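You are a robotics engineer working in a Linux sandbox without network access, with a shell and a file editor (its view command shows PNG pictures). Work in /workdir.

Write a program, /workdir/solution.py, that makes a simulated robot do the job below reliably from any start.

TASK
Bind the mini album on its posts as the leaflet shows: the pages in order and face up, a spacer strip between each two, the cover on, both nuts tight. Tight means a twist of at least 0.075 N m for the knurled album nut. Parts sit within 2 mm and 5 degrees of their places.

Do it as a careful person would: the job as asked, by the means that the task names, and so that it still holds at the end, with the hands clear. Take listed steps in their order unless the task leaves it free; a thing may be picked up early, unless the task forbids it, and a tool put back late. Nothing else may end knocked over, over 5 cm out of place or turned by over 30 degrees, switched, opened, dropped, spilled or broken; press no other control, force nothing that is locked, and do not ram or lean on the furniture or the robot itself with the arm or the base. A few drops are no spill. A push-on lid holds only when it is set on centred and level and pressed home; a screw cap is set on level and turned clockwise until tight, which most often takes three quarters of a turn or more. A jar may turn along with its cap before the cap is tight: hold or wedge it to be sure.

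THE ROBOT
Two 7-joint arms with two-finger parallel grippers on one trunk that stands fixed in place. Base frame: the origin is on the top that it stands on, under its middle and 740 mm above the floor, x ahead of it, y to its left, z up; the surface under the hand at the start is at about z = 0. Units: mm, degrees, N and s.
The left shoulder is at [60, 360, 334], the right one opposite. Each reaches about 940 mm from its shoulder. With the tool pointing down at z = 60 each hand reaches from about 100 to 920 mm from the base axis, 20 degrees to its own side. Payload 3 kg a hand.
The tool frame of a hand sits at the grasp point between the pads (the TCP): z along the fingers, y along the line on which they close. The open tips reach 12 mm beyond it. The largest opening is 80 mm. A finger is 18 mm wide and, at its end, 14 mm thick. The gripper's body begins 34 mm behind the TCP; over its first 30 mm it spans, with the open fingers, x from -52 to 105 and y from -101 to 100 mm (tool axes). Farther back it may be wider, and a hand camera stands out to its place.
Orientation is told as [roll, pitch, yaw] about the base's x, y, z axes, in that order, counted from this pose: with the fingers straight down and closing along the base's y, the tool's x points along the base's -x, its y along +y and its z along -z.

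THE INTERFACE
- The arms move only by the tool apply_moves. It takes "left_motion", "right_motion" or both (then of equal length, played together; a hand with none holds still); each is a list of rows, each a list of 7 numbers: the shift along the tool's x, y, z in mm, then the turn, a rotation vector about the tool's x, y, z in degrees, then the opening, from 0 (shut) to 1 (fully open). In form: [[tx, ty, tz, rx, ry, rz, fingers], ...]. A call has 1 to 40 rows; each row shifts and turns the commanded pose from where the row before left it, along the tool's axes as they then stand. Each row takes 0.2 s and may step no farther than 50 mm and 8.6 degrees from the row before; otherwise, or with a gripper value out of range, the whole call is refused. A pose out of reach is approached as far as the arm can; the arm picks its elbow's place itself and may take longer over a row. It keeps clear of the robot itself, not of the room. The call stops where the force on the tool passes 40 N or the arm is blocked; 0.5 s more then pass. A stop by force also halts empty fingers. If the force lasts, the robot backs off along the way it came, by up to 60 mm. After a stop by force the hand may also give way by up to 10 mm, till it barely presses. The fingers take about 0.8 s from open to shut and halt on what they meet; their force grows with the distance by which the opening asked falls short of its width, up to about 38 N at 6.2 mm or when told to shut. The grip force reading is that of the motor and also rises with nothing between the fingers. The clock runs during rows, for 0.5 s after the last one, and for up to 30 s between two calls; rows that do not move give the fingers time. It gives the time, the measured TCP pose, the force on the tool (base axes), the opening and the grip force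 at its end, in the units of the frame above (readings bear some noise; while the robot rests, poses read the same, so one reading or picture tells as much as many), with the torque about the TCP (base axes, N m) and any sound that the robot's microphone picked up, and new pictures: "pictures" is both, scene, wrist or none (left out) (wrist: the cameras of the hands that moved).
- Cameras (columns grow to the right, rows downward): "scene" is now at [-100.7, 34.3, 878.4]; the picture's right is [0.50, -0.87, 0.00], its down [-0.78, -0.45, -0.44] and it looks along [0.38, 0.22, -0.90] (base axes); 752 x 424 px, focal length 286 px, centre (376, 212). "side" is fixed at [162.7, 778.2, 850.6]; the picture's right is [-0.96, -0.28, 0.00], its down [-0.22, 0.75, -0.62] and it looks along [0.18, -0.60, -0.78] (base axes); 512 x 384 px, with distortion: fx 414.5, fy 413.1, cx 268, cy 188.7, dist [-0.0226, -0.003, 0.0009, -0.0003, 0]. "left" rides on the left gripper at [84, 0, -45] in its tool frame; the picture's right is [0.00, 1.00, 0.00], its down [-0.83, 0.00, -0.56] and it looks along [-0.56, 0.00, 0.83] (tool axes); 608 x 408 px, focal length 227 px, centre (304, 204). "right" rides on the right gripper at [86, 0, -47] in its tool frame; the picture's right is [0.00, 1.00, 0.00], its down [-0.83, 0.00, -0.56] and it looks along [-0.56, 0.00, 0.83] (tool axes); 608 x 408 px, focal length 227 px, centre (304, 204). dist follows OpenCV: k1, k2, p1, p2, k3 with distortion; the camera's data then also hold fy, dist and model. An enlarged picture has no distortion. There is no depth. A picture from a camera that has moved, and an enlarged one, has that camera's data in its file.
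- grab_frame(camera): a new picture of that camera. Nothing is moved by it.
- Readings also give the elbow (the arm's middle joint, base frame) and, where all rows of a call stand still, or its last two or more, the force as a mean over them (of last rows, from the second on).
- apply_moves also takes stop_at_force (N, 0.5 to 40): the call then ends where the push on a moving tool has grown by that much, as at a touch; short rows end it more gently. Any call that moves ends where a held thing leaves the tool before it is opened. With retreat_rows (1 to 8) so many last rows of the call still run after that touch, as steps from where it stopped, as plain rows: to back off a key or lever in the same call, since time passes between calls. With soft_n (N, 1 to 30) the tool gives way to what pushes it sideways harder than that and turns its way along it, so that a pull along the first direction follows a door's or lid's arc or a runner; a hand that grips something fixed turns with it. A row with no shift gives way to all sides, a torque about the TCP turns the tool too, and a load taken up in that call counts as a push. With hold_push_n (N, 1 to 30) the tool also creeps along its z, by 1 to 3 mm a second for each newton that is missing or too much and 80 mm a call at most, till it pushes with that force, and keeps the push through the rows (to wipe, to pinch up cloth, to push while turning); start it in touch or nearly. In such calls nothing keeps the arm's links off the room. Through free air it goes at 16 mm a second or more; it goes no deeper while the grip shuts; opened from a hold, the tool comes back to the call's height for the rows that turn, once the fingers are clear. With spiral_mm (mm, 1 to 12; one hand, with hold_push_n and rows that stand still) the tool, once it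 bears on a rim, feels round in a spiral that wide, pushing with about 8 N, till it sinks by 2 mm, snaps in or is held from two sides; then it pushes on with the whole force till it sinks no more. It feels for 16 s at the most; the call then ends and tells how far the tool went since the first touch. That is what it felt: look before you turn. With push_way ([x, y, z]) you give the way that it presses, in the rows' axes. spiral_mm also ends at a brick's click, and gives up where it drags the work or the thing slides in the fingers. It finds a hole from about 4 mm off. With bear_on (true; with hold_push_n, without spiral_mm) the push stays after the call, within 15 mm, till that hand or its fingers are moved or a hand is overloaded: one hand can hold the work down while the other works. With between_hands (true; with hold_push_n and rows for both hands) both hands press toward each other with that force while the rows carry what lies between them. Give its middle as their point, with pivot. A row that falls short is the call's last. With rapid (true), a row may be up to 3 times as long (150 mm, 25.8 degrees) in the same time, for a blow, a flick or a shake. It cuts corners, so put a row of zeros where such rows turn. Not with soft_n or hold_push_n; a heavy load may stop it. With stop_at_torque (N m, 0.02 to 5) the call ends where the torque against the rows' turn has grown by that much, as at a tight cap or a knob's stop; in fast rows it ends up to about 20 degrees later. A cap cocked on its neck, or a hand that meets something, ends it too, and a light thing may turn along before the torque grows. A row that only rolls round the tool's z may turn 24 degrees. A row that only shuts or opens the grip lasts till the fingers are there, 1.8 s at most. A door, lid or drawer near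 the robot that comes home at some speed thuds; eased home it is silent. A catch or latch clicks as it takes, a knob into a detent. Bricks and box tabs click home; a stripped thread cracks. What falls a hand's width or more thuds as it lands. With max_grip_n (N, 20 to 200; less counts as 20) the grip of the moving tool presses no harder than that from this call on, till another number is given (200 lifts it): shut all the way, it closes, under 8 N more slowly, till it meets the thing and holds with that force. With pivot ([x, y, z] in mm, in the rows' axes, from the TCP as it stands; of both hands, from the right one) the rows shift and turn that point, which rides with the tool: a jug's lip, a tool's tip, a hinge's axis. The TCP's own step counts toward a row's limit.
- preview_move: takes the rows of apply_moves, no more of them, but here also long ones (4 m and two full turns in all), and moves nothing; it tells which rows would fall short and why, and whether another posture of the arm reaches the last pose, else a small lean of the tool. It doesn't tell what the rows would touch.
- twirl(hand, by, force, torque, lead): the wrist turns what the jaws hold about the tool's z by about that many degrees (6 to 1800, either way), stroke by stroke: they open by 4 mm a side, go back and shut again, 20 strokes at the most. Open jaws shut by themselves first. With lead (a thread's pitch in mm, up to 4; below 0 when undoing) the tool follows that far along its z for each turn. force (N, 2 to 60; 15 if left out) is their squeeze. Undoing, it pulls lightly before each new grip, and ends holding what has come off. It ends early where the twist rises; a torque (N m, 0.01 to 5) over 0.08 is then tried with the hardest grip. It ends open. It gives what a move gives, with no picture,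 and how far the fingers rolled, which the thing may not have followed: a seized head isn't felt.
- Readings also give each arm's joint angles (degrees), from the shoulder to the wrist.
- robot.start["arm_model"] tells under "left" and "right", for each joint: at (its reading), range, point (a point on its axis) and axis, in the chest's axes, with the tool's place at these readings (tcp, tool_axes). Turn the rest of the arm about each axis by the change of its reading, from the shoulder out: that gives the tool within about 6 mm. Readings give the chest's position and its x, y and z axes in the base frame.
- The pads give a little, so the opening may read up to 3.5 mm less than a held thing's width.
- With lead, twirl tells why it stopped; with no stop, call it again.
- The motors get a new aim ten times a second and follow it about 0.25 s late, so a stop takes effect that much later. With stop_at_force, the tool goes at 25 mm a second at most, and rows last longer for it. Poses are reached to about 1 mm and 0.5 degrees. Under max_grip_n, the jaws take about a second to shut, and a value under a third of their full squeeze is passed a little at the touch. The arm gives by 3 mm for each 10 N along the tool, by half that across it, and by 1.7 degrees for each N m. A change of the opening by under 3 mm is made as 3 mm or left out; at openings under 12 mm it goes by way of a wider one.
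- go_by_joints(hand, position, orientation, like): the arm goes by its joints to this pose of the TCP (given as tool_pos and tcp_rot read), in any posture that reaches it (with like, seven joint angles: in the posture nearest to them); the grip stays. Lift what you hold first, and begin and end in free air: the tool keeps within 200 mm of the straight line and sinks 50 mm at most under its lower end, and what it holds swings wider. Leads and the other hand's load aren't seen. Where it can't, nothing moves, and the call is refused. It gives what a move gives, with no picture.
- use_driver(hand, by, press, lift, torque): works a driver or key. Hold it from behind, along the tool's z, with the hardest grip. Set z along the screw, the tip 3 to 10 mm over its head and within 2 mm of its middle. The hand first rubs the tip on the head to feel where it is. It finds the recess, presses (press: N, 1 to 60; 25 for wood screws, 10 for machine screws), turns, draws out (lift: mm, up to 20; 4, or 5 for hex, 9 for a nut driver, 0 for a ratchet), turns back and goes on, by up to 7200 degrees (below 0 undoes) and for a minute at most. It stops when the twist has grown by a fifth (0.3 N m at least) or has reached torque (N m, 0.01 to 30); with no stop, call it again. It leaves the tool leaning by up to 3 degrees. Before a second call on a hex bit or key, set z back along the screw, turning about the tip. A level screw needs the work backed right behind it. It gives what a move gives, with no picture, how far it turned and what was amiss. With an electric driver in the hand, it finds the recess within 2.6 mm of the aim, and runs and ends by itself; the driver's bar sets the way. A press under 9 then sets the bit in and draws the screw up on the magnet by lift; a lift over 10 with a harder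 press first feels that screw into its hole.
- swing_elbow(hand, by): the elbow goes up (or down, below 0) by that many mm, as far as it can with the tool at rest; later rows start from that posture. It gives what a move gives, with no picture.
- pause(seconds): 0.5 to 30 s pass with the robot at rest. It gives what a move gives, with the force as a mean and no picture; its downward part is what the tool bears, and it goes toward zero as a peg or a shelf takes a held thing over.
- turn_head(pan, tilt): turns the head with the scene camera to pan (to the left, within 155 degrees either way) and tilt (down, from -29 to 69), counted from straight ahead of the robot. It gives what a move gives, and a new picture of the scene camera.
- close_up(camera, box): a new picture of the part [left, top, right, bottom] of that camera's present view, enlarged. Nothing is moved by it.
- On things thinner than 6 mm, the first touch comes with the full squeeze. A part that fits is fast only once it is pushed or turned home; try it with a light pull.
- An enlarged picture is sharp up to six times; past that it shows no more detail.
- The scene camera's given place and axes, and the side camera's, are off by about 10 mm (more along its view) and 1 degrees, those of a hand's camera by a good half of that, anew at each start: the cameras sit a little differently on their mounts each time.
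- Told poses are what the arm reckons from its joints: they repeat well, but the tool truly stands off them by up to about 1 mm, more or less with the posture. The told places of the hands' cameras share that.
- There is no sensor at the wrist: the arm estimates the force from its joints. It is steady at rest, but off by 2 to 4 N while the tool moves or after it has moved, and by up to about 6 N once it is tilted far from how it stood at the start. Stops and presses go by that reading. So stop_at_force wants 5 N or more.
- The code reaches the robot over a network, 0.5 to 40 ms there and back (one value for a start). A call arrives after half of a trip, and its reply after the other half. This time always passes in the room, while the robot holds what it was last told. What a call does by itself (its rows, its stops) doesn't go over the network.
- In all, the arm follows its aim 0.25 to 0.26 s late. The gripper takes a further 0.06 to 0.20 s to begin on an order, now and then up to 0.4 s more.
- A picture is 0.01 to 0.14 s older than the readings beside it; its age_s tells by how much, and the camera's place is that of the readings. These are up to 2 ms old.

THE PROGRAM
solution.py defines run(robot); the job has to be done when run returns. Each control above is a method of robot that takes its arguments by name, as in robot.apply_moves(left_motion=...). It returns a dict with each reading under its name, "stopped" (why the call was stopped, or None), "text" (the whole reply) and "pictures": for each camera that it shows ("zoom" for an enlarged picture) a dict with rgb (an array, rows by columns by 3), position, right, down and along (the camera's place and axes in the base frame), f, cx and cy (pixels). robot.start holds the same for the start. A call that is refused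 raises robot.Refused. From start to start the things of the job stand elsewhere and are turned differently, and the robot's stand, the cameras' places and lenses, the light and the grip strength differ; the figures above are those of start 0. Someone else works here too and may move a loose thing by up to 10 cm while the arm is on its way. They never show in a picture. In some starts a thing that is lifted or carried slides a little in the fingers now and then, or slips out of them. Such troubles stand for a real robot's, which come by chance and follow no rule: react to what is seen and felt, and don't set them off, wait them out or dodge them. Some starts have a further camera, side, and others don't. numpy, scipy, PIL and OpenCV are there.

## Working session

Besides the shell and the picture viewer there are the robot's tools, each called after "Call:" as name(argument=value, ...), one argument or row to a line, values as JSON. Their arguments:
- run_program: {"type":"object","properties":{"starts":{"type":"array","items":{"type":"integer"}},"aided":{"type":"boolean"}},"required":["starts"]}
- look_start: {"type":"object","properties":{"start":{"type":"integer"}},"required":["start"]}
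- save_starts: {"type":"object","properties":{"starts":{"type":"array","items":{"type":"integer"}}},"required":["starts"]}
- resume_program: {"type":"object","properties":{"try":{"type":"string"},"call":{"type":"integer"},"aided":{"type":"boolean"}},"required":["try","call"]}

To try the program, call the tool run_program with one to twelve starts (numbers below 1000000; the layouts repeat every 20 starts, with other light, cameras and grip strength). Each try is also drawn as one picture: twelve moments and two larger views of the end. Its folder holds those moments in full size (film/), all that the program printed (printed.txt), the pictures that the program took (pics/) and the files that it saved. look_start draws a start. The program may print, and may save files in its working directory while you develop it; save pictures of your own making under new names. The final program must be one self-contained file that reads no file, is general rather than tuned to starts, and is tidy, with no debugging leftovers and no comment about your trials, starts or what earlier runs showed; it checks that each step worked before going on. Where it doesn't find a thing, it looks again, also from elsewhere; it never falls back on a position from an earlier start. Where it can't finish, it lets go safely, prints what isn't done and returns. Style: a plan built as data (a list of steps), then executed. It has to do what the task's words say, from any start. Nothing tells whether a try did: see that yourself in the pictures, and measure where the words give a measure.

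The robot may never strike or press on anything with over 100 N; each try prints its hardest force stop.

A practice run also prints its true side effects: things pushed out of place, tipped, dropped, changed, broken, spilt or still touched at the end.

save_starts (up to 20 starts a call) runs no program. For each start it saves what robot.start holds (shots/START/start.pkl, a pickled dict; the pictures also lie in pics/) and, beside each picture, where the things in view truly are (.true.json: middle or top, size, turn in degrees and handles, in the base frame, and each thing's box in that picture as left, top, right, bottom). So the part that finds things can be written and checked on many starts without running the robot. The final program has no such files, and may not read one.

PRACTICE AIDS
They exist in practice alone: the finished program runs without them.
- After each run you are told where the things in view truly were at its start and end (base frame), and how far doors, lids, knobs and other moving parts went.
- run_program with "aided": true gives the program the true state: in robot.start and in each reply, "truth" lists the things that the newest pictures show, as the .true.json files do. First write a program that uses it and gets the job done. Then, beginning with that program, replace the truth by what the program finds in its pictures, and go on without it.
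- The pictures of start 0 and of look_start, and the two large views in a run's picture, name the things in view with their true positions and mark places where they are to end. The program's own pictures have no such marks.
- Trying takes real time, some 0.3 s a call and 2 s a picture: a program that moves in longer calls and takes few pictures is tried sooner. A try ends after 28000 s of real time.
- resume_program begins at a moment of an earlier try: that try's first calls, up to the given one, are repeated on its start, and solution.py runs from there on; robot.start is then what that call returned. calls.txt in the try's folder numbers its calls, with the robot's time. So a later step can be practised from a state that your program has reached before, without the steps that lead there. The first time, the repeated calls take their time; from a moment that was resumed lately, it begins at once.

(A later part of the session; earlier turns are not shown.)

```bash
cd /workdir; cat src/p2_arm.py; cat src/dbg.py; cat dev/res.py
```

```text
def leaflet_order(view, board):
    """The pages' colours in the order of the leaflet's steps, or None if it can't be read.

    Each step draws its new page in full colour, and the pages that are already on paler.
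    """
    slope, across = np.arange(340, 20, -1.5), board.middle[1] + np.arange(450, -450, -1.5)
    points = grid(slope, across)
    points[..., 2] = points[..., 0] * np.cos(np.radians(30))
    points[..., 0] = board.high[0] + 20 + points[..., 0] * np.sin(np.radians(30))
    rgb, seen = cv2.GaussianBlur(view.colours(points), (0, 0), 1), view.shows(points)
    brightness, _, strength = tones(rgb, board_grey(view, board))
    paper = seen & (brightness > 1.4) & (strength < 0.25)
    if paper.mean() < 0.05:
        return None
    brightness, hue, strength = tones(rgb, np.median(rgb[paper], 0))
    paper = (seen & (brightness > 0.7) & (strength < 0.12)).astype(np.float32)
    above = np.roll(cv2.blur(paper, (50, 8)), 17, 0)
    beside = np.minimum(*(np.roll(cv2.blur(paper, (8, 24)), shift, 1) for shift in (-27, 27)))
    printed = ramp(above, 0.2, 0.4) * ramp(beside, 0.1, 0.25)
    places = {}
    for name in PAGE_COLOURS:
        ink = seen * np.minimum(strength, 1.2) * ramp(np.abs(wrapped(hue - KINDS[name].hue)), 24, 12)
        score = cv2.blur(ink.astype(np.float32), (30, 9)) * printed
        row, column = np.unravel_index(score.argmax(), score.shape)
        best = score[row, column]
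        score[max(0, row - 25):row + 25, max(0, column - 35):column + 35] = 0
        debug(f"  leaflet {name} {row} {column} {best:.2f} {score.max():.2f}")  #D
        if best < 0.12 or score.max() > 0.85 * best:
            return None
        places[name] = row, column
    top = min(row for row, _ in places.values())
    cells = {name: (round((row - top) / 58), column) for name, (row, column) in places.items()}
    if np.ptp([column for _, column in cells.values()]) > 280 or max(row for row, _ in cells.values()) > 2:
        return None
    return sorted(cells, key=cells.get)


def solve_mount(views, poses):
    """How a hand camera truly sits, from its fits of one page in several views.

    Gives the correction of the camera's told place, the worst remaining miss and
    how uncertain the views leave the camera's place, both in mm.
    """
    marks = corners((-PAGE.half_width, PAGE.half_width), (-HALF_LENGTH + 10, HALF_LENGTH - 10), (0,))
    poses = [turned_toward(pose, poses[0]) for pose in poses]
    seen = [view.project(placed(pose, marks)) for view, pose in zip(views, poses)]
    scales = [np.linalg.norm(pose[:3, 3] - view.camera[:3, 3]) / view.focal for view, pose in zip(views, poses)]

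    def misses(x):
        mount, points = nudged(np.eye(4), x[:6]), placed(nudged(poses[0], x[6:]), marks)
        return np.array([(view.project(points, mount) - pixels) * scale
                         for view, pixels, scale in zip(views, seen, scales)])

    def residuals(x):
        return np.r_[misses(x).ravel() / 0.2, x[:6] / (5, 5, 5, 0.8, 0.8, 0.8)]
    solution = least_squares(residuals, np.zeros(12))
    x, doubt = solution.x, np.sqrt(np.diag(np.linalg.inv(solution.jac.T @ solution.jac))[:3].max())
    debug(f"  mount {x[:6].round(2)} page {show(nudged(poses[0], x[6:]))} miss {np.abs(misses(x)).max((1, 2)).round(2)} doubt {doubt:.2f}")  #D
    return nudged(np.eye(4), x[:6]), np.abs(misses(x)).max(), doubt


def turned_toward(pose, other):
    """The pose or its half turn, whichever points the way the other does."""
    return pose if pose[:3, 1] @ other[:3, 1] >= 0 else pose @ frame(rpy=(0, 0, 180))


# -------------------------------------------------------------------------------- arms

class Mishap(Exception):
    """An attempt went wrong and may be made again."""


class Slip(Mishap):
    """A part has left the fingers, which last had it at that pose."""

    def __init__(self, name, pose):
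        super().__init__(f"the {name} slipped out of the fingers")
        self.pose = pose


class Unfinished(Exception):
    """A step can't be completed."""


TIP = 12.0
FULL_OPENING = 80.0
SHOULDER, WRIST = np.array([60.0, 360.0, 334.0]), np.array([0.0, 0.0, -207.0])
CAMERA = np.array([86.0, 0.0, -47.0])
HAND = np.vstack([corners((-35, 35), (-101, 101), (-34, -64)), corners((-52, 105), (-50, 50), (-34, -64))])


class Arm:
    def __init__(self, robot, side):
        self.robot, self.side = robot, side
        self.outward = 1 if side == "left" else -1
        self.mount = np.eye(4)
        self.opening = FULL_OPENING
        self.parked = False
        self.load = None
        self.note(robot.start)
        self.first_view = View(robot.start["pictures"][side], self)

    def note(self, reply):
        self.pose = tool_frame(reply[self.side + "_tool_pos"], reply[self.side + "_tcp_rot"])
        self.width = reply[self.side + "_gripper_width"]
        self.reply, self.at_rest = reply, False
        return reply["stopped"]

    @property
    def twisted(self):
        """Whether the upper arm has rolled far from the posture with the elbow straight up."""
        return abs(self.reply[self.side + "_joint angles"][2]) > 55

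    def rows(self, way, pace, turn=8.0):
        rows, start = [], self.pose
        for end in way:
            shift, spin = end[:3, 3] - start[:3, 3], step_between(start, end)[3:]
            count = int(max(1, np.ceil(np.linalg.norm(shift) / pace), np.ceil(np.linalg.norm(spin) / turn)))
            for i in range(count):
                axes = nudged(start, np.r_[0, 0, 0, spin * i / count])[:3, :3]
                rows.append([float(v) for v in (*(shift @ axes / count), *(spin / count), self.opening / FULL_OPENING)])
            start = end
        return rows

    def might_reach(self, pose):
        """A rough test that spares previews: the wrist is neither too near the shoulder nor too far."""
        reach = placed(pose, WRIST) - SHOULDER * (1, self.outward, 1)
        return np.linalg.norm(reach) > 240 and np.linalg.norm(reach[:2]) < 840

    def preview(self, way):
        """Whether the arm can go this way, and if not, whether it can stand at its end at all."""
        try:
            text = self.robot.preview_move(**{self.side + "_motion": self.rows(way, 2000, 180)})["text"]
        except self.robot.Refused:
            return False, True
        debug_preview(self, way, text)  #D
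        return "every row is in reach" in text, "no clear posture" not in text

    def follow(self, way, pace=40, **options):
        """Moves along the poses. Gives the reason if it did not get to the last."""
        rows = self.rows(way, pace)
        self.parked = False
        for first in range(0, len(rows), 40):
            stopped = self.note(self.robot.apply_moves(**{self.side + "_motion": rows[first:first + 40]}, **options))
            if stopped:
                debug(f"    stopped {self.side} {show(self.pose)} w {self.width}: {stopped[:110]}")  #D
                return stopped
        if not near(self.pose, way[-1], 8, 8) and "hold_push_n" not in options: debug(f"    short {self.side} {show(self.pose)} of {show(way[-1])} {self.reply['text'].split('head pan')[-1]!r}")  #D
        return None if near(self.pose, way[-1], 8, 8) else "the arm fell short"

    def go_by_joints(self, goal):
        """Goes to an upright pose, into the posture with the elbow straight up. Tells whether it could."""
        x, y = goal[:2, 3] - SHOULDER[:2] * (1, self.outward)
        bearing, yaw = float(np.degrees(np.arctan2(y, x))), float(heading(goal))
        like = [-self.outward * bearing, 0, 0, 130, 0, 50, self.outward * (yaw - bearing)]
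        try:
            self.note(self.robot.go_by_joints(hand=self.side, position=goal[:3, 3].tolist(),
                                              orientation=[0, 0, yaw], like=like))
        except self.robot.Refused:
            debug(f"    go_by_joints {self.side} refused {sys.exc_info()[1]} from {show(self.pose)} {self.reply[self.side + '_joint angles']}")  #D
            return False
        debug(f"    by joints {self.side} {show(self.pose)} {self.reply[self.side + '_joint angles']} {self.reply['stopped']}")  #D
        self.parked = False
        return near(self.pose, goal, 20)

    def raise_elbow(self):
        with suppress(self.robot.Refused):
            self.note(self.robot.swing_elbow(hand=self.side, by=200))

    def rise(self, by, pace=15, **options):
        return self.follow([raised(self.pose, by)], pace, **options)

    def descend(self, goal, force=7):
        """Goes down to a pose, or till it touches. Gives the height left."""
        self.follow([goal], 3, stop_at_force=force)
        return self.pose[2, 3] - goal[2, 3]

    def lower(self, by, force=7):
        return self.descend(raised(self.pose, -by), force)

    def wiggle(self, radius):
        """Circles about its place while pressing down lightly, to get a hole past a ledge."""
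        turns = np.linspace(0, 4 * np.pi, 17)
        steps = [radius * np.array([np.cos(a), np.sin(a), 0, 0, 0, 0.5 * np.sin(1.5 * a)]) for a in turns]
        self.follow([nudged(self.pose, step) for step in steps] + [self.pose], hold_push_n=5)

    def settle(self, goal, mm=0.35, degrees=0.35):
        """Creeps to a pose against the joints' friction."""
        for _ in range(6):
            step = step_between(self.pose, goal)
            if near(self.pose, goal, mm, degrees):
                break
            self.follow([nudged(self.pose, step * (0.7 if near(self.pose, goal, 1.5, 1.5) else 1))], 15)

    def jaws(self, opening):
        self.opening = opening
        self.follow([self.pose])

    def look(self, points=None, margin=6, most=5):
        """A new picture, enlarged to the points and a margin in mm around them, if given.

        Pictures lag behind the readings, so the arm comes to rest first.
        """
        if not self.at_rest:
            self.note(self.robot.pause(seconds=0.5))
            self.at_rest = True
        if points is None:
            reply = self.robot.grab_frame(camera=self.side)
        else:
            first = self.first_view
            points = (points[:, None] + corners(*[(-margin, margin)] * 3)).reshape(-1, 3)
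            pixels = first.project(placed(first.tool, within(self.pose, points)), self.mount)
            size = np.array(first.rgb.shape[1::-1], float)
            low, high = np.clip(pixels.min(0), 0, size), np.clip(pixels.max(0), 0, size)
            box = size * max(((high - low) / size).max(), 1 / most)
            low = np.clip((low + high - box) / 2, 0, size - box)
            reply = self.robot.close_up(camera=self.side, box=[float(v) for v in (*low, *(low + box))])
        debug_picture(self, reply)  #D
        return View(next(iter(reply["pictures"].values())), self)


def sweep(stations, turn):
    """Poses along straight legs between stations, turning evenly about the vertical."""
    start, end = stations[0], stations[-1]
    lean = step_between(start, frame(rpy=(0, 0, -turn)) @ end)[3:]
    places = np.array([station[:3, 3] for station in stations])
    marks = np.r_[0, np.cumsum(np.linalg.norm(np.diff(places, axis=0), axis=1) + 1)]
    marks /= marks[-1]
    way = []
    for share in np.union1d(marks[1:], np.linspace(0, 1, int(abs(turn) // 60) + 2)[1:]):
        pose = frame(rpy=(0, 0, turn * share)) @ nudged(start, np.r_[0, 0, 0, lean * share])
        pose[:3, 3] = [np.interp(share, marks, axis) for axis in places.T]
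        way.append(pose)
    return way


def at_least(pose, height):
    return raised(pose, max(0, height - pose[2, 3]))


import sys, pickle, time, builtins
np.set_printoptions(precision=2, suppress=True, linewidth=200)
_D = dict(log=None, truth=[], n=0, views=0, t0=time.time(), pv=None)
def debug_start(robot):
    _D['log'] = open('log.txt', 'w', buffering=1); _D['pv'] = open('pv.txt', 'w', buffering=1)
    _D['truth'] = robot.start.get('truth') or []
    if robot.start['time'] > 5:
        pics = dict(robot.start.get('pictures') or {})
        for side in ('left', 'right'):
            if side not in pics: pics[side] = robot.grab_frame(camera=side)['pictures'][side]
        robot.start['pictures'] = pics
    if robot.start['time'] > 5 and not RESUME:
        experiment(robot); return True
def debug(s):
    if _D['log']: _D['log'].write(s + '\n')
    elif _D.get('echo'): builtins.print(s)
def print(*a):
    s = ' '.join(map(str, a)); debug(s + f"   [{time.time() - _D['t0']:.0f}s]")
    if _D['pv']: _D['pv'].write(s + '\n')
    if not s.startswith('Step') and 'again: the INJ' not in s: builtins.print(s)
def show(T): return f"[{T[0,3]:.1f} {T[1,3]:.1f} {T[2,3]:.1f}] h{heading(T):.1f} t{tilt(T):.1f}"
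def debug_preview(arm, way, text):
    if _D['pv']: _D['pv'].write(f"{arm.side} {len(way)} {show(way[-1])} {text}\n")
def debug_picture(arm, reply):
    if reply.get('truth') is not None: _D['truth'] = reply['truth']
    p = dict(next(iter(reply['pictures'].values())))
    p['rgb'] = cv2.imencode('.webp', np.ascontiguousarray(p['rgb']), [cv2.IMWRITE_WEBP_QUALITY, 100])[1]
    p.update(pose=arm.pose, width=arm.width, mount=arm.mount, side=arm.side, truth=reply.get('truth'), n=_D['views'])
    with open('views.pkl', 'ab') as f: pickle.dump(p, f)
    debug(f"    view {_D['views']} {arm.side} {show(arm.pose)} f{p['f']:.0f}"); _D['views'] += 1
def truth_of(name, pose):
    c = [t for t in _D['truth'] if name in t['name'] and 'centre' in t]
    if not c: return ''
    t = min(c, key=lambda t: np.linalg.norm(np.array(t['centre']) - pose[:3, 3]))
    return f"  TRUE {t['centre']} y{t['yaw']} t{t['tilt']} z{t.get('foot_top_z')}"
def debug_draw(tag, views, items):
    ims = []
    for view in views:
        im = np.clip(view.rgb, 0, 255).astype(np.uint8)[..., ::-1].copy()
        for outline, pose in items:
            l = np.vstack(visible_edges(view, outline, pose))[:, :3]
            for u in view.project(l): cv2.circle(im, tuple(np.round(u * 16).astype(int)), 10, (0, 255, 0), -1, cv2.LINE_AA, 4)
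        ims.append(cv2.resize(im[::-1, ::-1].copy(), (608, 408)))
    if ims: cv2.imwrite(f"d{_D['n']:03d}_{tag}.jpg", np.hstack(ims), [cv2.IMWRITE_JPEG_QUALITY, 88]); debug(f"    drawn d{_D['n']:03d}")
    _D['n'] += 1

RESUME = None
def debug_checkpoint(job, number):
    keys = ('board', 'album', 'order', 'stack', 'nuts_on', 'known', 'rests')
    if RESUME:
        if number < RESUME[1]: return True
        if number == RESUME[1]:
            d = pickle.loads(__import__('base64').b64decode(RESUME[2]))
            b = Board.__new__(Board); b.__dict__.update(d['board']); d['board'] = b
            for k in keys: setattr(job, k, d[k])
            for a in (job.left, job.right): a.mount, a.parked = d[a.side]
            job.travel(job.right, tool_frame((380, 120, 300), (0, 25, 0))); job.overview = job.right.look()
    if job.board is not None:
        d = {k: getattr(job, k) for k in keys}; d['board'] = dict(job.board.__dict__)
        for a in (job.left, job.right): d[a.side] = a.mount, a.parked
        d['time'] = max(job.left.reply['time'], job.right.reply['time'])
        pickle.dump(d, open(f'ck{number + 1:02d}.pkl', 'wb'))
    return False

QUICK = False
def experiment(robot):
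    arm = Arm(robot, 'right'); arm.opening = arm.width
    def state(tag):
        r = robot.grab_frame(camera='right')
        debug(f"{tag} " + str([(t['centre'], t['yaw']) for t in r['truth'] if 'nut' in t['name']]))
    state('start'); home = arm.pose
    for torque in (0.15, 0.2, 0.3, 0.4, 0.55, 0.8):
        r = robot.twirl(hand='right', by=90, force=15, torque=torque, lead=0.8); arm.note(r)
        debug(f"twirl {torque} {r['text'].split('head pan')[-1]!r} {show(arm.pose)} T {r['right_ft_torque']}")
        state('  after'); arm.opening = arm.width; arm.settle(home)

INJECT, DROPS, RANDOM_DROPS, HOVER = False, False, False, False
_carry, _set_nut_on, _fetch = Job.carry, Job.set_nut_on, Job.fetch
def _rng(job):
    if 'rng' not in _D:
        _D['rng'] = np.random.default_rng(int(job.robot.start['pictures']['left']['rgb'][:50].sum())); _D['done'] = set()
    return _D['rng']
def carry(self, arm, way, pace=25):
    rng = _rng(self); key = (len(self.stack), len(self.nuts_on)); name = arm.load.name; load = arm.load
    length = sum(np.linalg.norm(b[:3, 3] - a[:3, 3]) for a, b in zip([arm.pose] + way, way))
    if DROPS and key not in _D['done'] and length > 60 and np.abs(within(self.album, way[-1][:3, 3])[:2]).max() < 50:
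        _D['done'].add(key)
        if name == 'nut' or rng.random() < (0.25 if len(self.stack) > 2 else 0):
            back = rng.uniform(28, 55) if name == 'nut' else rng.uniform(5, 70) if name == 'spacer' else rng.uniform(22, 45)
            rows = arm.rows(way, pace); left = back
            while np.linalg.norm(rows[-1][:3]) < left and len(rows) > 1: left -= np.linalg.norm(rows.pop()[:3])
            k = max(0, 1 - left / max(1e-6, np.linalg.norm(rows[-1][:3])))
            rows[-1] = [v * k for v in rows[-1][:6]] + [(size_of(name)[0] + 12) / 80]
            for i in range(0, len(rows), 40): arm.note(self.robot.apply_moves(**{arm.side + '_motion': rows[i:i + 40]}))
            arm.opening = size_of(name)[0] + 12
            print(f'  INJECT drop {name} back {back:.0f} stack {self.stack_height}')
            self.lost(arm)
    if HOVER and key not in _D['done'] and length > 60 and np.abs(within(self.album, way[-1][:3, 3])[:2]).max() < 50:
        _D['done'].add(key)
        if rng.random() < HOVER:
            back = 0 if rng.random() < 0.55 else rng.uniform(0, 16)
            rows = arm.rows(way, pace); left = back
            while np.linalg.norm(rows[-1][:3]) < left and len(rows) > 1: left -= np.linalg.norm(rows.pop()[:3])
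            k = max(0, 1 - left / max(1e-6, np.linalg.norm(rows[-1][:3])))
            rows[-1] = [v * k for v in rows[-1][:6]] + [0]
            for i in range(0, len(rows), 40): arm.note(self.robot.apply_moves(**{arm.side + '_motion': rows[i:i + 40]}))
            arm.jaws(size_of(name)[0] + 12)
            debug(f'  INJECT hover drop {name} back {back:.0f} stack {self.stack_height}')
            self.lost(arm)
    if RANDOM_DROPS and length > 60 and _D.get(key, 0) < 2 and rng.random() < (0.65, 0.25)[_D.get(key, 0)]:
        _D[key] = _D.get(key, 0) + 1
        rows = arm.rows(way, pace); lens = np.cumsum([np.linalg.norm(r[:3]) for r in rows])
        climb = next((l for l, z in zip(lens, np.cumsum([-r[2] for r in rows])) if arm.pose[2, 3] + z > self.floor + 55), 0)
        at = rng.uniform(min(climb, lens[-1] / 2), lens[-1] - 12); n = int(np.searchsorted(lens, at)); rows = rows[:n + 1]
        k = 1 - (lens[n] - at) / max(1e-6, np.linalg.norm(rows[-1][:3]))
        rows[-1] = [v * k for v in rows[-1][:6]] + [(size_of(name)[0] + 12) / 80]
        for i in range(0, len(rows), 40): arm.note(self.robot.apply_moves(**{arm.side + '_motion': rows[i:i + 40]}))
        arm.opening = size_of(name)[0] + 12
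        debug(f'  INJECT drop {name} at {at:.0f} of {lens[-1]:.0f}'); _D['drops'] = _D.get('drops', 0) + 1
        arm.load = None; last = arm.pose @ load.pose; arm.jaws(FULL_OPENING); self.look_for_fallen(arm, name, last)
        raise Slip(f'INJ {name}', last)
    return _carry(self, arm, way, pace)
def set_nut_on(self, side):
    rng = _rng(self)
    if INJECT and side == 1 and 'moved' not in _D:
        _D['moved'] = True; old = self.where('nut')
        self.fetch('nut', lambda load: [self.hand_on_nut(side, POST_HEIGHT, yaw) for yaw in (90, 135)])
        spots = [(22, -30), (22, 0), (28, -68), (40, 0), (32, -40), (46, -45), (25, -12), (34, 20)]
        x, y = spots[rng.integers(len(spots))]; arm = self.right
        place = frame((*placed(self.album, (x, y, 0))[:2], self.floor + (55 if x == -25 else 32)))
        for yaw in ((0, 180) if abs(y) < 62 else (90, 45, 0)):
            goal = place @ tool_frame((0, 0, NUT_GRIP + 4), (0, 0, yaw))
            way = self.route(arm, raised(goal, 50), load=arm.load)
            if way and not arm.follow([at_least(p, 96) for p in way], 25):
                arm.descend(goal); break
        print(f'  INJECT move nut {x} {y}', show(arm.pose))
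        self.let_go(arm); self.known['nut'] = [old]
    return _set_nut_on(self, side)
Job.carry, Job.set_nut_on = carry, set_nut_on
"""usage: res.py RUN CK [NAME=value ...] : debug build that resumes from a checkpoint"""
import sys, base64, subprocess, re
subprocess.run(['./build.sh'], cwd='/workdir')
s = open('/workdir/solution.py').read()
if sys.argv[1] != '-':
    n = int(sys.argv[2]); b = base64.b64encode(open(f'/workdir/runs/{sys.argv[1]}/ck{n:02d}.pkl', 'rb').read()).decode()
    s = s.replace('RESUME = None', f'RESUME = (0, {n - 1}, "{b}")')
s += '\n' + '\n'.join(sys.argv[3:]) + '\n'
open('/workdir/solution.py', 'w').write(s)
```

```bash
cd /workdir; cat src/p1_vision.py
```

```text
"""Bind the mini album: pages in the leaflet's order, spacers between, cover on, nuts tight.

The right hand threads every part; the left hand brings over what lies beyond the right
one's reach. Everything is located with the hand cameras, by fitting the parts' edges.
Poses are 4 x 4 matrices in the base frame; units are mm, degrees and N.
"""
from collections import namedtuple
from contextlib import suppress
from itertools import product

import cv2
import numpy as np
from scipy.ndimage import gaussian_filter1d
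from scipy.optimize import least_squares
from scipy.spatial.transform import Rotation

# ----------------------------------------------------------------------------- the kit

# A flat part's frame lies in the middle of its top face, x toward its holes, y along it.
Plate = namedtuple("Plate", "half_width thickness hole_x")
PAGE = Plate(27.0, 3.0, 18.5)
COVER = Plate(27.0, 4.0, 18.5)
SPACER = Plate(8.5, 4.0, 0.0)
HALF_LENGTH, BACK_THICKNESS = 62.5, 5.0
HOLE_Y, HOLE_RADIUS = 40.0, 2.9
POST_HEIGHT, POST_RADIUS = 43.0, 2.5
TRINKET_HEIGHT, TRINKET_RADIUS, TRINKET_X = 4.0, 14.0, -24.0
RISER_HEIGHT = 8.0
NUT_HEIGHT, NUT_RADIUS, NUT_FACE_RADIUS, NUT_BORE_RADIUS = 12.0, 9.5, 8.7, 2.85
COLLAR_HEIGHT, COLLAR_RADIUS = 3.6, 7.5
THREAD_PITCH = 0.8

# Hue and range of colour strength, both against the grey of the craft board.
Kind = namedtuple("Kind", "plate hue strength")
KINDS = {
    "blue": Kind(PAGE, 198, (0.12, 1.2)),
    "pink": Kind(PAGE, 349, (0.22, 1.2)),
    "green": Kind(PAGE, 100, (0.15, 1.2)),
    "yellow": Kind(PAGE, 55, (0.40, 1.6)),
    "purple": Kind(PAGE, 272, (0.12, 1.2)),
    "cover": Kind(COVER, 35, (0.0, 0.30)),
    "spacer": Kind(SPACER, 35, (0.30, 1.2)),
    "nut": Kind(None, 42, (0.45, 2.5)),
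}
PAGE_COLOURS = [name for name, kind in KINDS.items() if kind.plate is PAGE]
TRINKET_PAGES = ["blue", "pink", "green", "yellow"]

# ---------------------------------------------------------------------------- geometry

POINTING_DOWN = np.diag([-1.0, 1.0, -1.0, 1.0])


def frame(xyz=(0, 0, 0), rpy=(0, 0, 0)):
    pose = np.eye(4)
    pose[:3, :3] = Rotation.from_euler("xyz", rpy, degrees=True).as_matrix()
    pose[:3, 3] = xyz
    return pose


def tool_frame(xyz, rpy):
    return frame(xyz, rpy) @ POINTING_DOWN


def nudged(pose, step):
    """The pose after a shift and a rotation vector in its own axes."""
    change = frame(step[:3])
    change[:3, :3] = Rotation.from_rotvec(step[3:], degrees=True).as_matrix()
    return pose @ change


def step_between(start, end):
    change = np.linalg.inv(start) @ end
    return np.r_[change[:3, 3], Rotation.from_matrix(change[:3, :3]).as_rotvec(degrees=True)]


def near(first, second, mm, degrees=180):
    step = step_between(first, second)
    return np.linalg.norm(step[:3]) <= mm and np.linalg.norm(step[3:]) <= degrees


def raised(pose, by):
    return frame((0, 0, by)) @ pose


def placed(pose, points):
    return np.asarray(points, float) @ pose[:3, :3].T + pose[:3, 3]


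def within(pose, points):
    return (np.asarray(points, float) - pose[:3, 3]) @ pose[:3, :3]


def wrapped(angle):
    return (angle + 180) % 360 - 180


def heading(pose):
    return np.degrees(np.arctan2(-pose[0, 1], pose[1, 1]))


def tilt(pose):
    return np.degrees(np.arccos(min(1.0, abs(pose[2, 2]))))


def levelled(pose):
    return frame(pose[:3, 3], (0, 0, heading(pose)))


def grid(xs, ys, z=0.0):
    return np.stack(np.broadcast_arrays(np.asarray(xs, float)[:, None], np.asarray(ys, float), z), -1)


def corners(xs, ys, zs):
    return np.array(list(product(xs, ys, zs)), float)


# ---------------------------------------------------------------------------- outlines
# An outline maps the camera's place, in the part's frame, to a list of edges.
# An edge is an array of points, each with its tangent.

def line(start, end, count):
    start, end = np.array(start, float), np.array(end, float)
    along = (end - start) / np.linalg.norm(end - start)
    return np.c_[np.linspace(start, end, count), np.tile(along, (count, 1))]


def circle(centre, radius, count):
    angle = np.linspace(0, 2 * np.pi, count, endpoint=False)
    cos, sin, zero = np.cos(angle), np.sin(angle), np.zeros(count)
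    return np.c_[np.add(centre, radius * np.c_[cos, sin, zero]), -sin, cos, zero]


def flanks(eye, centre, radius, low, high, count):
    """The two lines that bound an upright cylinder as seen from the eye."""
    toward = eye[:2] - centre
    distance = max(np.linalg.norm(toward), 1.01 * radius)
    bearing, spread = np.arctan2(toward[1], toward[0]), np.arccos(radius / distance)
    feet = [centre + radius * np.array([np.cos(a), np.sin(a)]) for a in (bearing - spread, bearing + spread)]
    return [line([*foot, low], [*foot, high], count) for foot in feet]


def plate_outline(plate, holes=True, at_foot=False):
    """The rim of the top face; at_foot takes the sides that face the camera at their foot instead."""
    w, l = plate.half_width, HALF_LENGTH
    bores = [circle((plate.hole_x, s * HOLE_Y, 0), HOLE_RADIUS, 16) for s in (-1, 1)] if holes else []

    def outline(eye):
        sides = [(s, -plate.thickness * (at_foot and s * eye[0] > w)) for s in (-1, 1)]
        ends = [(s, -plate.thickness * (at_foot and s * eye[1] > l)) for s in (-1, 1)]
        return ([line((s * w, 4 - l, z), (s * w, l - 4, z), 40) for s, z in sides]
                + [line((3 - w, s * l, z), (w - 3, s * l, z), 16) for s, z in ends] + bores)
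    return outline


def posts_outline(stack_height):
    """The posts above the stack. The album's frame lies between their feet, on the back."""
    def outline(eye):
        return [edge for s in (-1, 1) for edge in flanks(
            eye, np.array([0, s * HOLE_Y]), POST_RADIUS, stack_height + 1, POST_HEIGHT - 2, 16)]
    return outline


def nut_outline(eye):
    """A nut's frame lies in the middle of its top face; its collar is at the bottom."""
    body = circle((0, 0, NUT_FACE_RADIUS - NUT_RADIUS), NUT_RADIUS - 0.1, 48)
    collar = circle((0, 0, -NUT_HEIGHT), COLLAR_RADIUS, 48)
    slope = (body[:, :2] @ eye[:2] / NUT_RADIUS - NUT_RADIUS) / max(eye[2], 1)
    body[slope > 0, 2] = COLLAR_HEIGHT - NUT_HEIGHT
    return [circle((0, 0, 0), NUT_BORE_RADIUS, 24), circle((0, 0, 0), NUT_FACE_RADIUS, 48),
            body[slope > -0.7], collar[slope * COLLAR_HEIGHT > NUT_RADIUS - COLLAR_RADIUS + 0.5]]


# ---------------------------------------------------------------------------- pictures

def in_finger(local, opening, margin):
    """Which points, in the tool's axes, lie within a finger as seen along the tool's x."""
    out, depth = np.abs(local[..., 1]) - opening / 2, local[..., 2]
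    return (out > -margin) & (out < 17 + 0.6 * np.maximum(0, 6 - depth)) & (depth < 14)


class View:
    """A hand camera's picture, with the pose and the opening of the hand that took it."""

    def __init__(self, picture, arm):
        self.rgb = picture["rgb"].astype(np.float32)
        self.focal = picture["f"]
        self.centre = np.array([picture["cx"], picture["cy"]]) - 0.5
        self.told = frame(picture["position"])
        self.told[:3, :3] = Rotation.from_matrix(
            np.stack([picture["right"], picture["down"], picture["along"]], 1)).as_matrix()
        self.tool, self.width, self.mount = arm.pose, arm.width, arm.mount
        self.finger_margin = 2.5

    @property
    def camera(self):
        return self.told @ self.mount

    def project(self, points, mount=None):
        local = within(self.camera if mount is None else self.told @ mount, points)
        return self.centre + self.focal * local[..., :2] / np.maximum(local[..., 2:], 1e-3)

    def colours(self, points):
        return self.sample(self.project(points))

    def sample(self, pixels):
        pixels = np.clip(pixels, -1e4, 1e4).astype(np.float32)
        flat = pixels.reshape(pixels.shape[0], -1, 2)
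        colours = cv2.remap(self.rgb, flat, None, cv2.INTER_LINEAR, borderMode=cv2.BORDER_REPLICATE)
        return colours.reshape(*pixels.shape[:-1], 3)

    def shows(self, points):
        """Which points lie inside the picture and not behind a finger."""
        pixels = self.project(points)
        inside = np.all((pixels > 3) & (pixels < np.array(self.rgb.shape[1::-1]) - 4), -1)
        eye, local = within(self.tool, self.camera[:3, 3]), within(self.tool, points)
        for x in (10.0, 0.0, -10.0):
            share = (eye[0] - x) / np.maximum(eye[0] - local[..., :1], 1e-3)
            crossing = eye + share * (local - eye)
            hidden = in_finger(crossing, self.width, self.finger_margin) | (crossing[..., 2] < -25)
            inside &= ~((share[..., 0] < 1) & hidden)
        return inside

    def find_edge(self, edge, reach, as_line=False):
        """Looks up to reach mm to both sides of an edge's points for where it truly lies.

        Gives the pixels found, the normals, the contrasts and the reach in pixels.
        """
        points = edge[:, :3]
        pixels = self.project(points)
        along = self.project(points + 0.05 * edge[:, 3:]) - pixels
        along /= np.linalg.norm(along, axis=1, keepdims=True) + 1e-9
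        normal = along[:, ::-1] * (-1, 1)
        span = np.maximum(reach * self.focal / np.linalg.norm(points - self.camera[:3, 3], axis=1), 2.5)
        step = max(0.05, 0.4 / np.median(span))
        steps = np.arange(-int(1 / step) - 5, int(1 / step) + 6) * step
        across = pixels[:, None] + (span[:, None] * steps)[..., None] * normal[:, None]
        aside = (3 * step * span[:, None] * along)[:, None]
        profile = sum(self.sample(across + k * aside) for k in (-1, 0, 1)) / 3
        slope = 5 * np.linalg.norm(gaussian_filter1d(profile, 1.8, axis=1, order=1), axis=2)
        before, here, after, steps = slope[:, 4:-6], slope[:, 5:-5], slope[:, 6:-4], steps[5:-5]
        favour = np.exp(-0.7 * steps ** 2)
        if as_line:
            favour = np.exp(-((steps - strongest_line(points, here, steps)[:, None]) / (3 * step)) ** 2)
        peaks = here * (here >= before) * (here > after)
        best = np.arange(len(points)), np.argmax(peaks * favour, 1)
        curve = np.minimum(before[best] - 2 * here[best] + after[best], -1e-6)
        offset = steps[best[1]] + step * np.clip(0.5 * (before[best] - after[best]) / curve, -0.5, 0.5)
        return pixels + (offset * span)[:, None] * normal, normal, peaks[best], span

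    def misses(self, points, found, normal):
        """How far points fall from their edges, in pixels, and how that grows as they move."""
        local = within(self.camera, points)
        slant = local[:, :2] / local[:, 2:]
        growth = self.focal / local[:, 2:] * np.c_[normal, -(normal * slant).sum(1)]
        return ((self.project(points) - found) * normal).sum(1), growth @ self.camera[:3, :3].T


def strongest_line(points, contrast, steps):
    """For each point of a straight edge, the offset of the line that most points vote for."""
    share = np.linalg.norm(points - points[0], axis=1) / np.linalg.norm(points[-1] - points[0])
    first, last = (index.reshape(-1, 1) for index in np.indices((len(steps), len(steps))))
    index = np.rint(first + share * (last - first)).astype(int)
    votes = np.sqrt(np.minimum(contrast, 120))[np.arange(len(points)), index].mean(1)
    votes *= 1 - 0.08 * (steps[first] ** 2 + steps[last] ** 2 + (steps[first] - steps[last]) ** 2)[:, 0]
    return steps[index[votes.argmax()]]


Fit = namedtuple("Fit", "pose support")
EDGE_CONTRAST = 12.0


def visible_edges(view, outline, pose):
    """For each edge of an outline at a pose, its visible points in the base frame."""
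    edges = outline(within(pose, view.camera[:3, 3]))
    whole = np.vstack(edges)
    whole = np.c_[placed(pose, whole[:, :3]), whole[:, 3:] @ pose[:3, :3].T]
    cuts = np.cumsum([len(edge) for edge in edges])[:-1]
    return [edge[seen] for edge, seen in zip(np.split(whole, cuts), np.split(view.shows(whole[:, :3]), cuts))]


def support(views, outline, pose):
    """The share of an outline's edges that the pictures bear out."""
    hits = {}
    for view in views:
        edges = visible_edges(view, outline, pose)
        for number, edge in enumerate(edges):
            if len(edge) >= 5:
                found, normal, contrast, span = view.find_edge(edge, 1.5)
                miss = np.abs(view.misses(edge[:, :3], found, normal)[0])
                hits.setdefault(number, []).extend((miss < np.maximum(0.8, 0.22 * span)) & (contrast > EDGE_CONTRAST))
    return sum(np.mean(hit) for hit in hits.values()) / max(len(hits), 0.8 * len(edges))


def fit(views, outline, pose, slack, reaches):
    """Moves a pose, by about slack at most, till its outline lies on the pictures' edges."""
    stiffness, moved = 1 / np.square(np.array(slack, float)), np.zeros(6)
    for reach in reaches:
        targets = []
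        for view in views:
            matches = []
            for edge in visible_edges(view, outline, pose):
                if len(edge) >= 5:
                    straight = np.allclose(edge[0, 3:], edge[1, 3:])
                    if straight or np.ptp(edge[:, :3], axis=0).max() > 2.5 * reach:
                        matches.append((edge[:, :3], *view.find_edge(edge, reach, straight and reach > 1.4)))
            if matches:
                points, found, normal, contrast, span = (np.concatenate(column) for column in zip(*matches))
                trust = ramp(contrast, 0.6 * EDGE_CONTRAST, 2 * EDGE_CONTRAST)
                targets.append((view, within(pose, points), found, normal, span, trust))
        for tolerance in (0.6, 0.3, 0.2, 0.12):
            matrix, pull = np.diag(stiffness), stiffness * moved
            for view, local, found, normal, span, trust in targets:
                miss, growth = view.misses(placed(pose, local), found, normal)
                growth = growth @ pose[:3, :3]
                jacobian = np.c_[growth, np.radians(np.cross(local, growth))]
                weight = 0.25 * trust / ((tolerance * span) ** 2 + miss ** 2)
                matrix, pull = matrix + (jacobian.T * weight) @ jacobian, pull + jacobian.T @ (weight * miss)
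            step = -np.linalg.solve(matrix, pull)
            pose, moved = nudged(pose, step), moved + step
    return Fit(pose, support(views, outline, pose))


def best_fit(views, outlines, poses, slack, reaches, enough=0.85):
    best = None
    for pose in poses:
        results = [fit(views, outline, pose, slack, reaches) for outline in outlines]
        best = max(([best] if best else []) + results, key=lambda result: result.support)
        if best.support >= enough:
            break
    return best


def outlines_of(name):
    plate = KINDS[name].plate
    return [plate_outline(plate), plate_outline(plate, at_foot=True)] if plate else [nut_outline]


# --------------------------------------------------------------------- finding the parts

CELL = 2.0
MAP_X, MAP_Y = np.arange(60, 640, CELL), np.arange(-420, 780, CELL)


def tones(rgb, grey):
    """Brightness, hue and colour strength against a neutral grey."""
    red, green, blue = np.moveaxis(np.log((rgb + 4) / (grey + 4)), -1, 0)
    a, b = red - (green + blue) / 2, 0.866 * (green - blue)
    return rgb.max(-1) / grey.max(), np.degrees(np.arctan2(b, a)), np.hypot(a, b)


def ramp(value, low, high):
    return np.clip((value - low) / (high - low), 0, 1)


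def stands_out(brightness, hue, strength):
    """How unlike the craft board a colour is."""
    return np.maximum(ramp(brightness, 1.35, 1.8), ramp(strength * np.minimum(brightness, 1.2), 0.16, 0.28))


def likeness(name, brightness, hue, strength):
    kind = KINDS[name]
    low, high = kind.strength
    off = np.abs(wrapped(hue - kind.hue))
    if name == "cover":
        return ramp(brightness, 1.3, 1.7) * ramp(strength, high + 0.1, high) * ramp(off * strength, 12, 7)
    like = ramp(strength * brightness, 0.14, 0.24) * ramp(strength, low - 0.06, low + 0.04) * ramp(off, 36, 18)
    glare = ramp(brightness, 2.2, 2.6) * ramp(strength, 0.4, 0.3)
    return np.maximum(like, glare) if name == "nut" else like


def close_likeness(name, brightness, hue, strength):
    """A stricter likeness, which also tells a part from another that it lies on."""
    kind = KINDS[name]
    return (ramp(strength * brightness, 0.14, 0.24) * ramp(strength, kind.strength[0], kind.strength[0] + 0.12)
            * ramp(np.abs(wrapped(hue - kind.hue)), 15, 9))


def cell_mask(shape_test, radius):
    steps = np.arange(-(radius // CELL), radius // CELL + 1) * CELL
    mask = shape_test(*np.meshgrid(steps, steps, indexing="ij")).astype(np.float32)
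    return mask / mask.sum()


def plate_template(plate, yaw):
    cos, sin = np.cos(np.radians(yaw)), np.sin(np.radians(yaw))

    def beyond(x, y):
        return np.maximum(np.abs(cos * x + sin * y) - plate.half_width, np.abs(cos * y - sin * x) - HALF_LENGTH)
    return (cell_mask(lambda x, y: beyond(x, y) < -1, 82)
            - cell_mask(lambda x, y: np.abs(beyond(x, y) - 6) < 4, 82))


def nut_template():
    return (cell_mask(lambda x, y: np.hypot(x, y) < NUT_RADIUS, 20)
            - 2 * cell_mask(lambda x, y: np.abs(np.hypot(x, y) - 17) < 2.5, 20))


class TopView:
    """A picture redrawn as seen from straight above, on the plane at a given height.

    With the pose at which a part is expected, only its surroundings are drawn.
    """

    def __init__(self, view, height, board=None, expected=None, radius=150):
        self.view, self.height = view, height
        self.xs, self.ys, self.hints = MAP_X, MAP_Y, []
        if expected is not None:
            self.xs, self.ys = (c + np.arange(-radius, radius, CELL) for c in expected[:2, 3])
            self.hints = [raised(expected, height - expected[2, 3])]
        points = grid(self.xs, self.ys, height)
        self.seen = view.shows(points)
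        self.rgb = sum(view.colours(points + (dx, dy, 0)) for dx in (-0.5, 0.5) for dy in (-0.5, 0.5)) / 4
        self.grey = board_grey(view, board)
        self.tones = tones(self.rgb, self.grey)

    def candidates(self, name, count):
        """The places that look most like that kind of part, best first."""
        plate = KINDS[name].plate
        cues = [(stands_out(*self.tones) + likeness(name, *self.tones)) / 2]
        if name in ("spacer", "nut"):
            cues.append(close_likeness(name, *self.tones))
        cues = np.dstack([np.where(self.seen, cue, 0.3) for cue in cues]).astype(np.float32)
        yaws = np.arange(-90, 90, 5) if plate else [0]
        templates = [plate_template(plate, yaw) if plate else nut_template() for yaw in yaws]
        scores = np.array([np.atleast_3d(cv2.filter2D(cues, -1, template)).max(2) for template in templates])
        score, poses = scores.max(0) * self.seen, []
        while len(poses) < count and score.max() > 0.2:
            i, j = np.unravel_index(score.argmax(), score.shape)
            poses.append(frame((self.xs[i], self.ys[j], self.height), (0, 0, yaws[scores[:, i, j].argmax()])))
            local = np.abs(within(poses[-1], grid(self.xs, self.ys, self.height)))
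            score[np.all(local[..., :2] < ((plate.half_width + 6, 45) if plate else 14), -1)] = 0
        return poses

    def sightings(self, name, count):
        fits = (examine(self.view, self.grey, name, pose) for pose in self.hints + self.candidates(name, count))
        return [result for result in fits if result]


def board_grey(view, board):
    """The colour of the craft board: the largest dark thing in the work area."""
    points = board.points if board else grid(MAP_X[::4], MAP_Y[::4])
    colours = view.colours(points)[view.shows(points)]
    if len(colours) < 20:
        colours = view.rgb[::8, ::8].reshape(-1, 3)
    colours = colours[np.argsort(colours.sum(1))]
    low, high = (0.2, 0.5) if board else (0.1, 0.25)
    return np.median(colours[int(low * len(colours)):int(high * len(colours))], 0) + 1e-3


def spot_contrast(view, pose, centres, inner, outer):
    """How much round spots on a part, such as its holes, differ from their surroundings."""
    contrasts = []
    for centre in centres:
        spot, around = (placed(pose, circle(centre, r, 16)[:, :3]) for r in (inner, outer))
        if view.shows(spot).all():
            spot, around = (np.median(view.colours(points), 0) for points in (spot, around))
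            contrasts.append(np.linalg.norm(spot - around) / (np.linalg.norm(around) + 1))
    return np.mean(contrasts) if contrasts else 0.0


def hole_contrast(view, plate, pose):
    return spot_contrast(view, pose, [(plate.hole_x, s * HOLE_Y, 0) for s in (-1, 1)], 1.2, 5.0)


def has_colour(view, grey, name, pose):
    """Whether the face of a plate at this pose, beside any trinket, has that part's colour."""
    plate = KINDS[name].plate
    points = placed(pose, grid(np.linspace(-0.8, 0.8, 12) * plate.half_width, np.r_[-58:-22:2, 24:60:2]))
    colours = view.colours(points)[view.shows(points)]
    if len(colours) < 100 or stands_out(*tones(colours, grey)).mean() < 0.7:
        return False
    if np.mean(colours.max(1) < 250) > 0.15:
        colours = colours[colours.max(1) < 250]
    shades = tones(colours, grey)
    votes = {rival: likeness(rival, *shades).mean() for rival in PAGE_COLOURS + ["cover", name]}
    if plate is SPACER:
        return votes[name] > 0.55 and np.median(shades[1]) < (KINDS[name].hue + KINDS["yellow"].hue) / 2 + 2
    return votes[name] == max(votes.values()) and votes[name] > (0.3 if name == "cover" else 0.55)


LOOSE = (12, 12, 10, 8, 8, 10)


def examine(view, grey, name, pose):
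    """Fits that kind of part at a likely place. Gives the fit if it is truly there."""
    plate = KINDS[name].plate
    if plate is None:
        starts = [along_ray(view, pose, rise) for rise in (3, 9, -3)]
        result = best_fit([view], [nut_outline], starts, (5, 5, 5, 1, 1, 1), (3, 2, 1, 0.6), 0.7)
        real = result.support > 0.5 and spot_contrast(view, result.pose, [(0, 0, 0)], 1.0, 6.0) > 0.2
        return result if real else None
    face = placed(pose, grid(np.linspace(-0.6, 0.6, 5) * plate.half_width, np.arange(-50, 51, 5)))
    if likeness(name, *tones(view.colours(face), grey)).mean() < 0.15:
        return None
    starts = [along_ray(view, pose, rise) @ frame((0, slide, 0)) for slide in (0, 7, -7) for rise in (0, 10, -8)]
    leans = [(18, 0), (-18, 0), (0, 25), (0, -25)] + [(0, 45), (0, -45)] * (plate is SPACER)
    starts += [pose @ frame(rpy=(roll, pitch, 0)) for roll, pitch in leans]
    rough = best_fit([view], [plate_outline(plate, holes=False)], starts, LOOSE, (7, 4, 2), 0.8)
    pose = max((rough.pose, rough.pose @ frame(rpy=(0, 0, 180))), key=lambda p: hole_contrast(view, plate, p))
    result = best_fit([view], outlines_of(name), [pose], LOOSE, (2, 1.5, 1, 0.6))
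    real = result.support > 0.6 and has_colour(view, grey, name, result.pose)
    if plate is SPACER:
        real = real and hole_contrast(view, plate, result.pose) > 0.2
    return result if real else None


def along_ray(view, pose, rise):
    """The pose moved up by that much, along the camera's line of sight."""
    ray = pose[:3, 3] - view.camera[:3, 3]
    return frame(ray * rise / ray[2]) @ pose


def same_thing(view, first, second):
    """Whether two poses can stem from one thing. A single picture leaves its distance in doubt."""
    return near(first, second, 20) or near(along_ray(view, first, second[2, 3] - first[2, 3]), second, 9)


class Board:
    """The craft board's extent, from a picture that shows most of it."""

    def __init__(self, view, height=0.0):
        top = TopView(view, height)
        dark = ((top.tones[0] < 1.5) & (top.tones[2] < 0.17) & top.seen).astype(np.uint8)
        dark = cv2.morphologyEx(dark, cv2.MORPH_OPEN, np.ones((4, 4)))
        count, labels, stats, _ = cv2.connectedComponentsWithStats(dark)
        self.found = count > 1 and stats[1:, cv2.CC_STAT_AREA].max() * CELL ** 2 > 60000
        if self.found:
            mat = labels == 1 + stats[1:, cv2.CC_STAT_AREA].argmax()
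            rows, columns = np.flatnonzero(mat.sum(1) > 80), np.flatnonzero(mat.sum(0) > 15)
            self.low = np.array([top.xs[rows[0]], top.ys[columns[0]]])
            self.high = np.array([top.xs[rows[-1]], top.ys[columns[-1]]])
            self.middle = (self.low + self.high) / 2
            self.height = height

    @property
    def points(self):
        return grid(*(np.arange(low + 8, high - 8, 6) for low, high in zip(self.low, self.high)), self.height)
```

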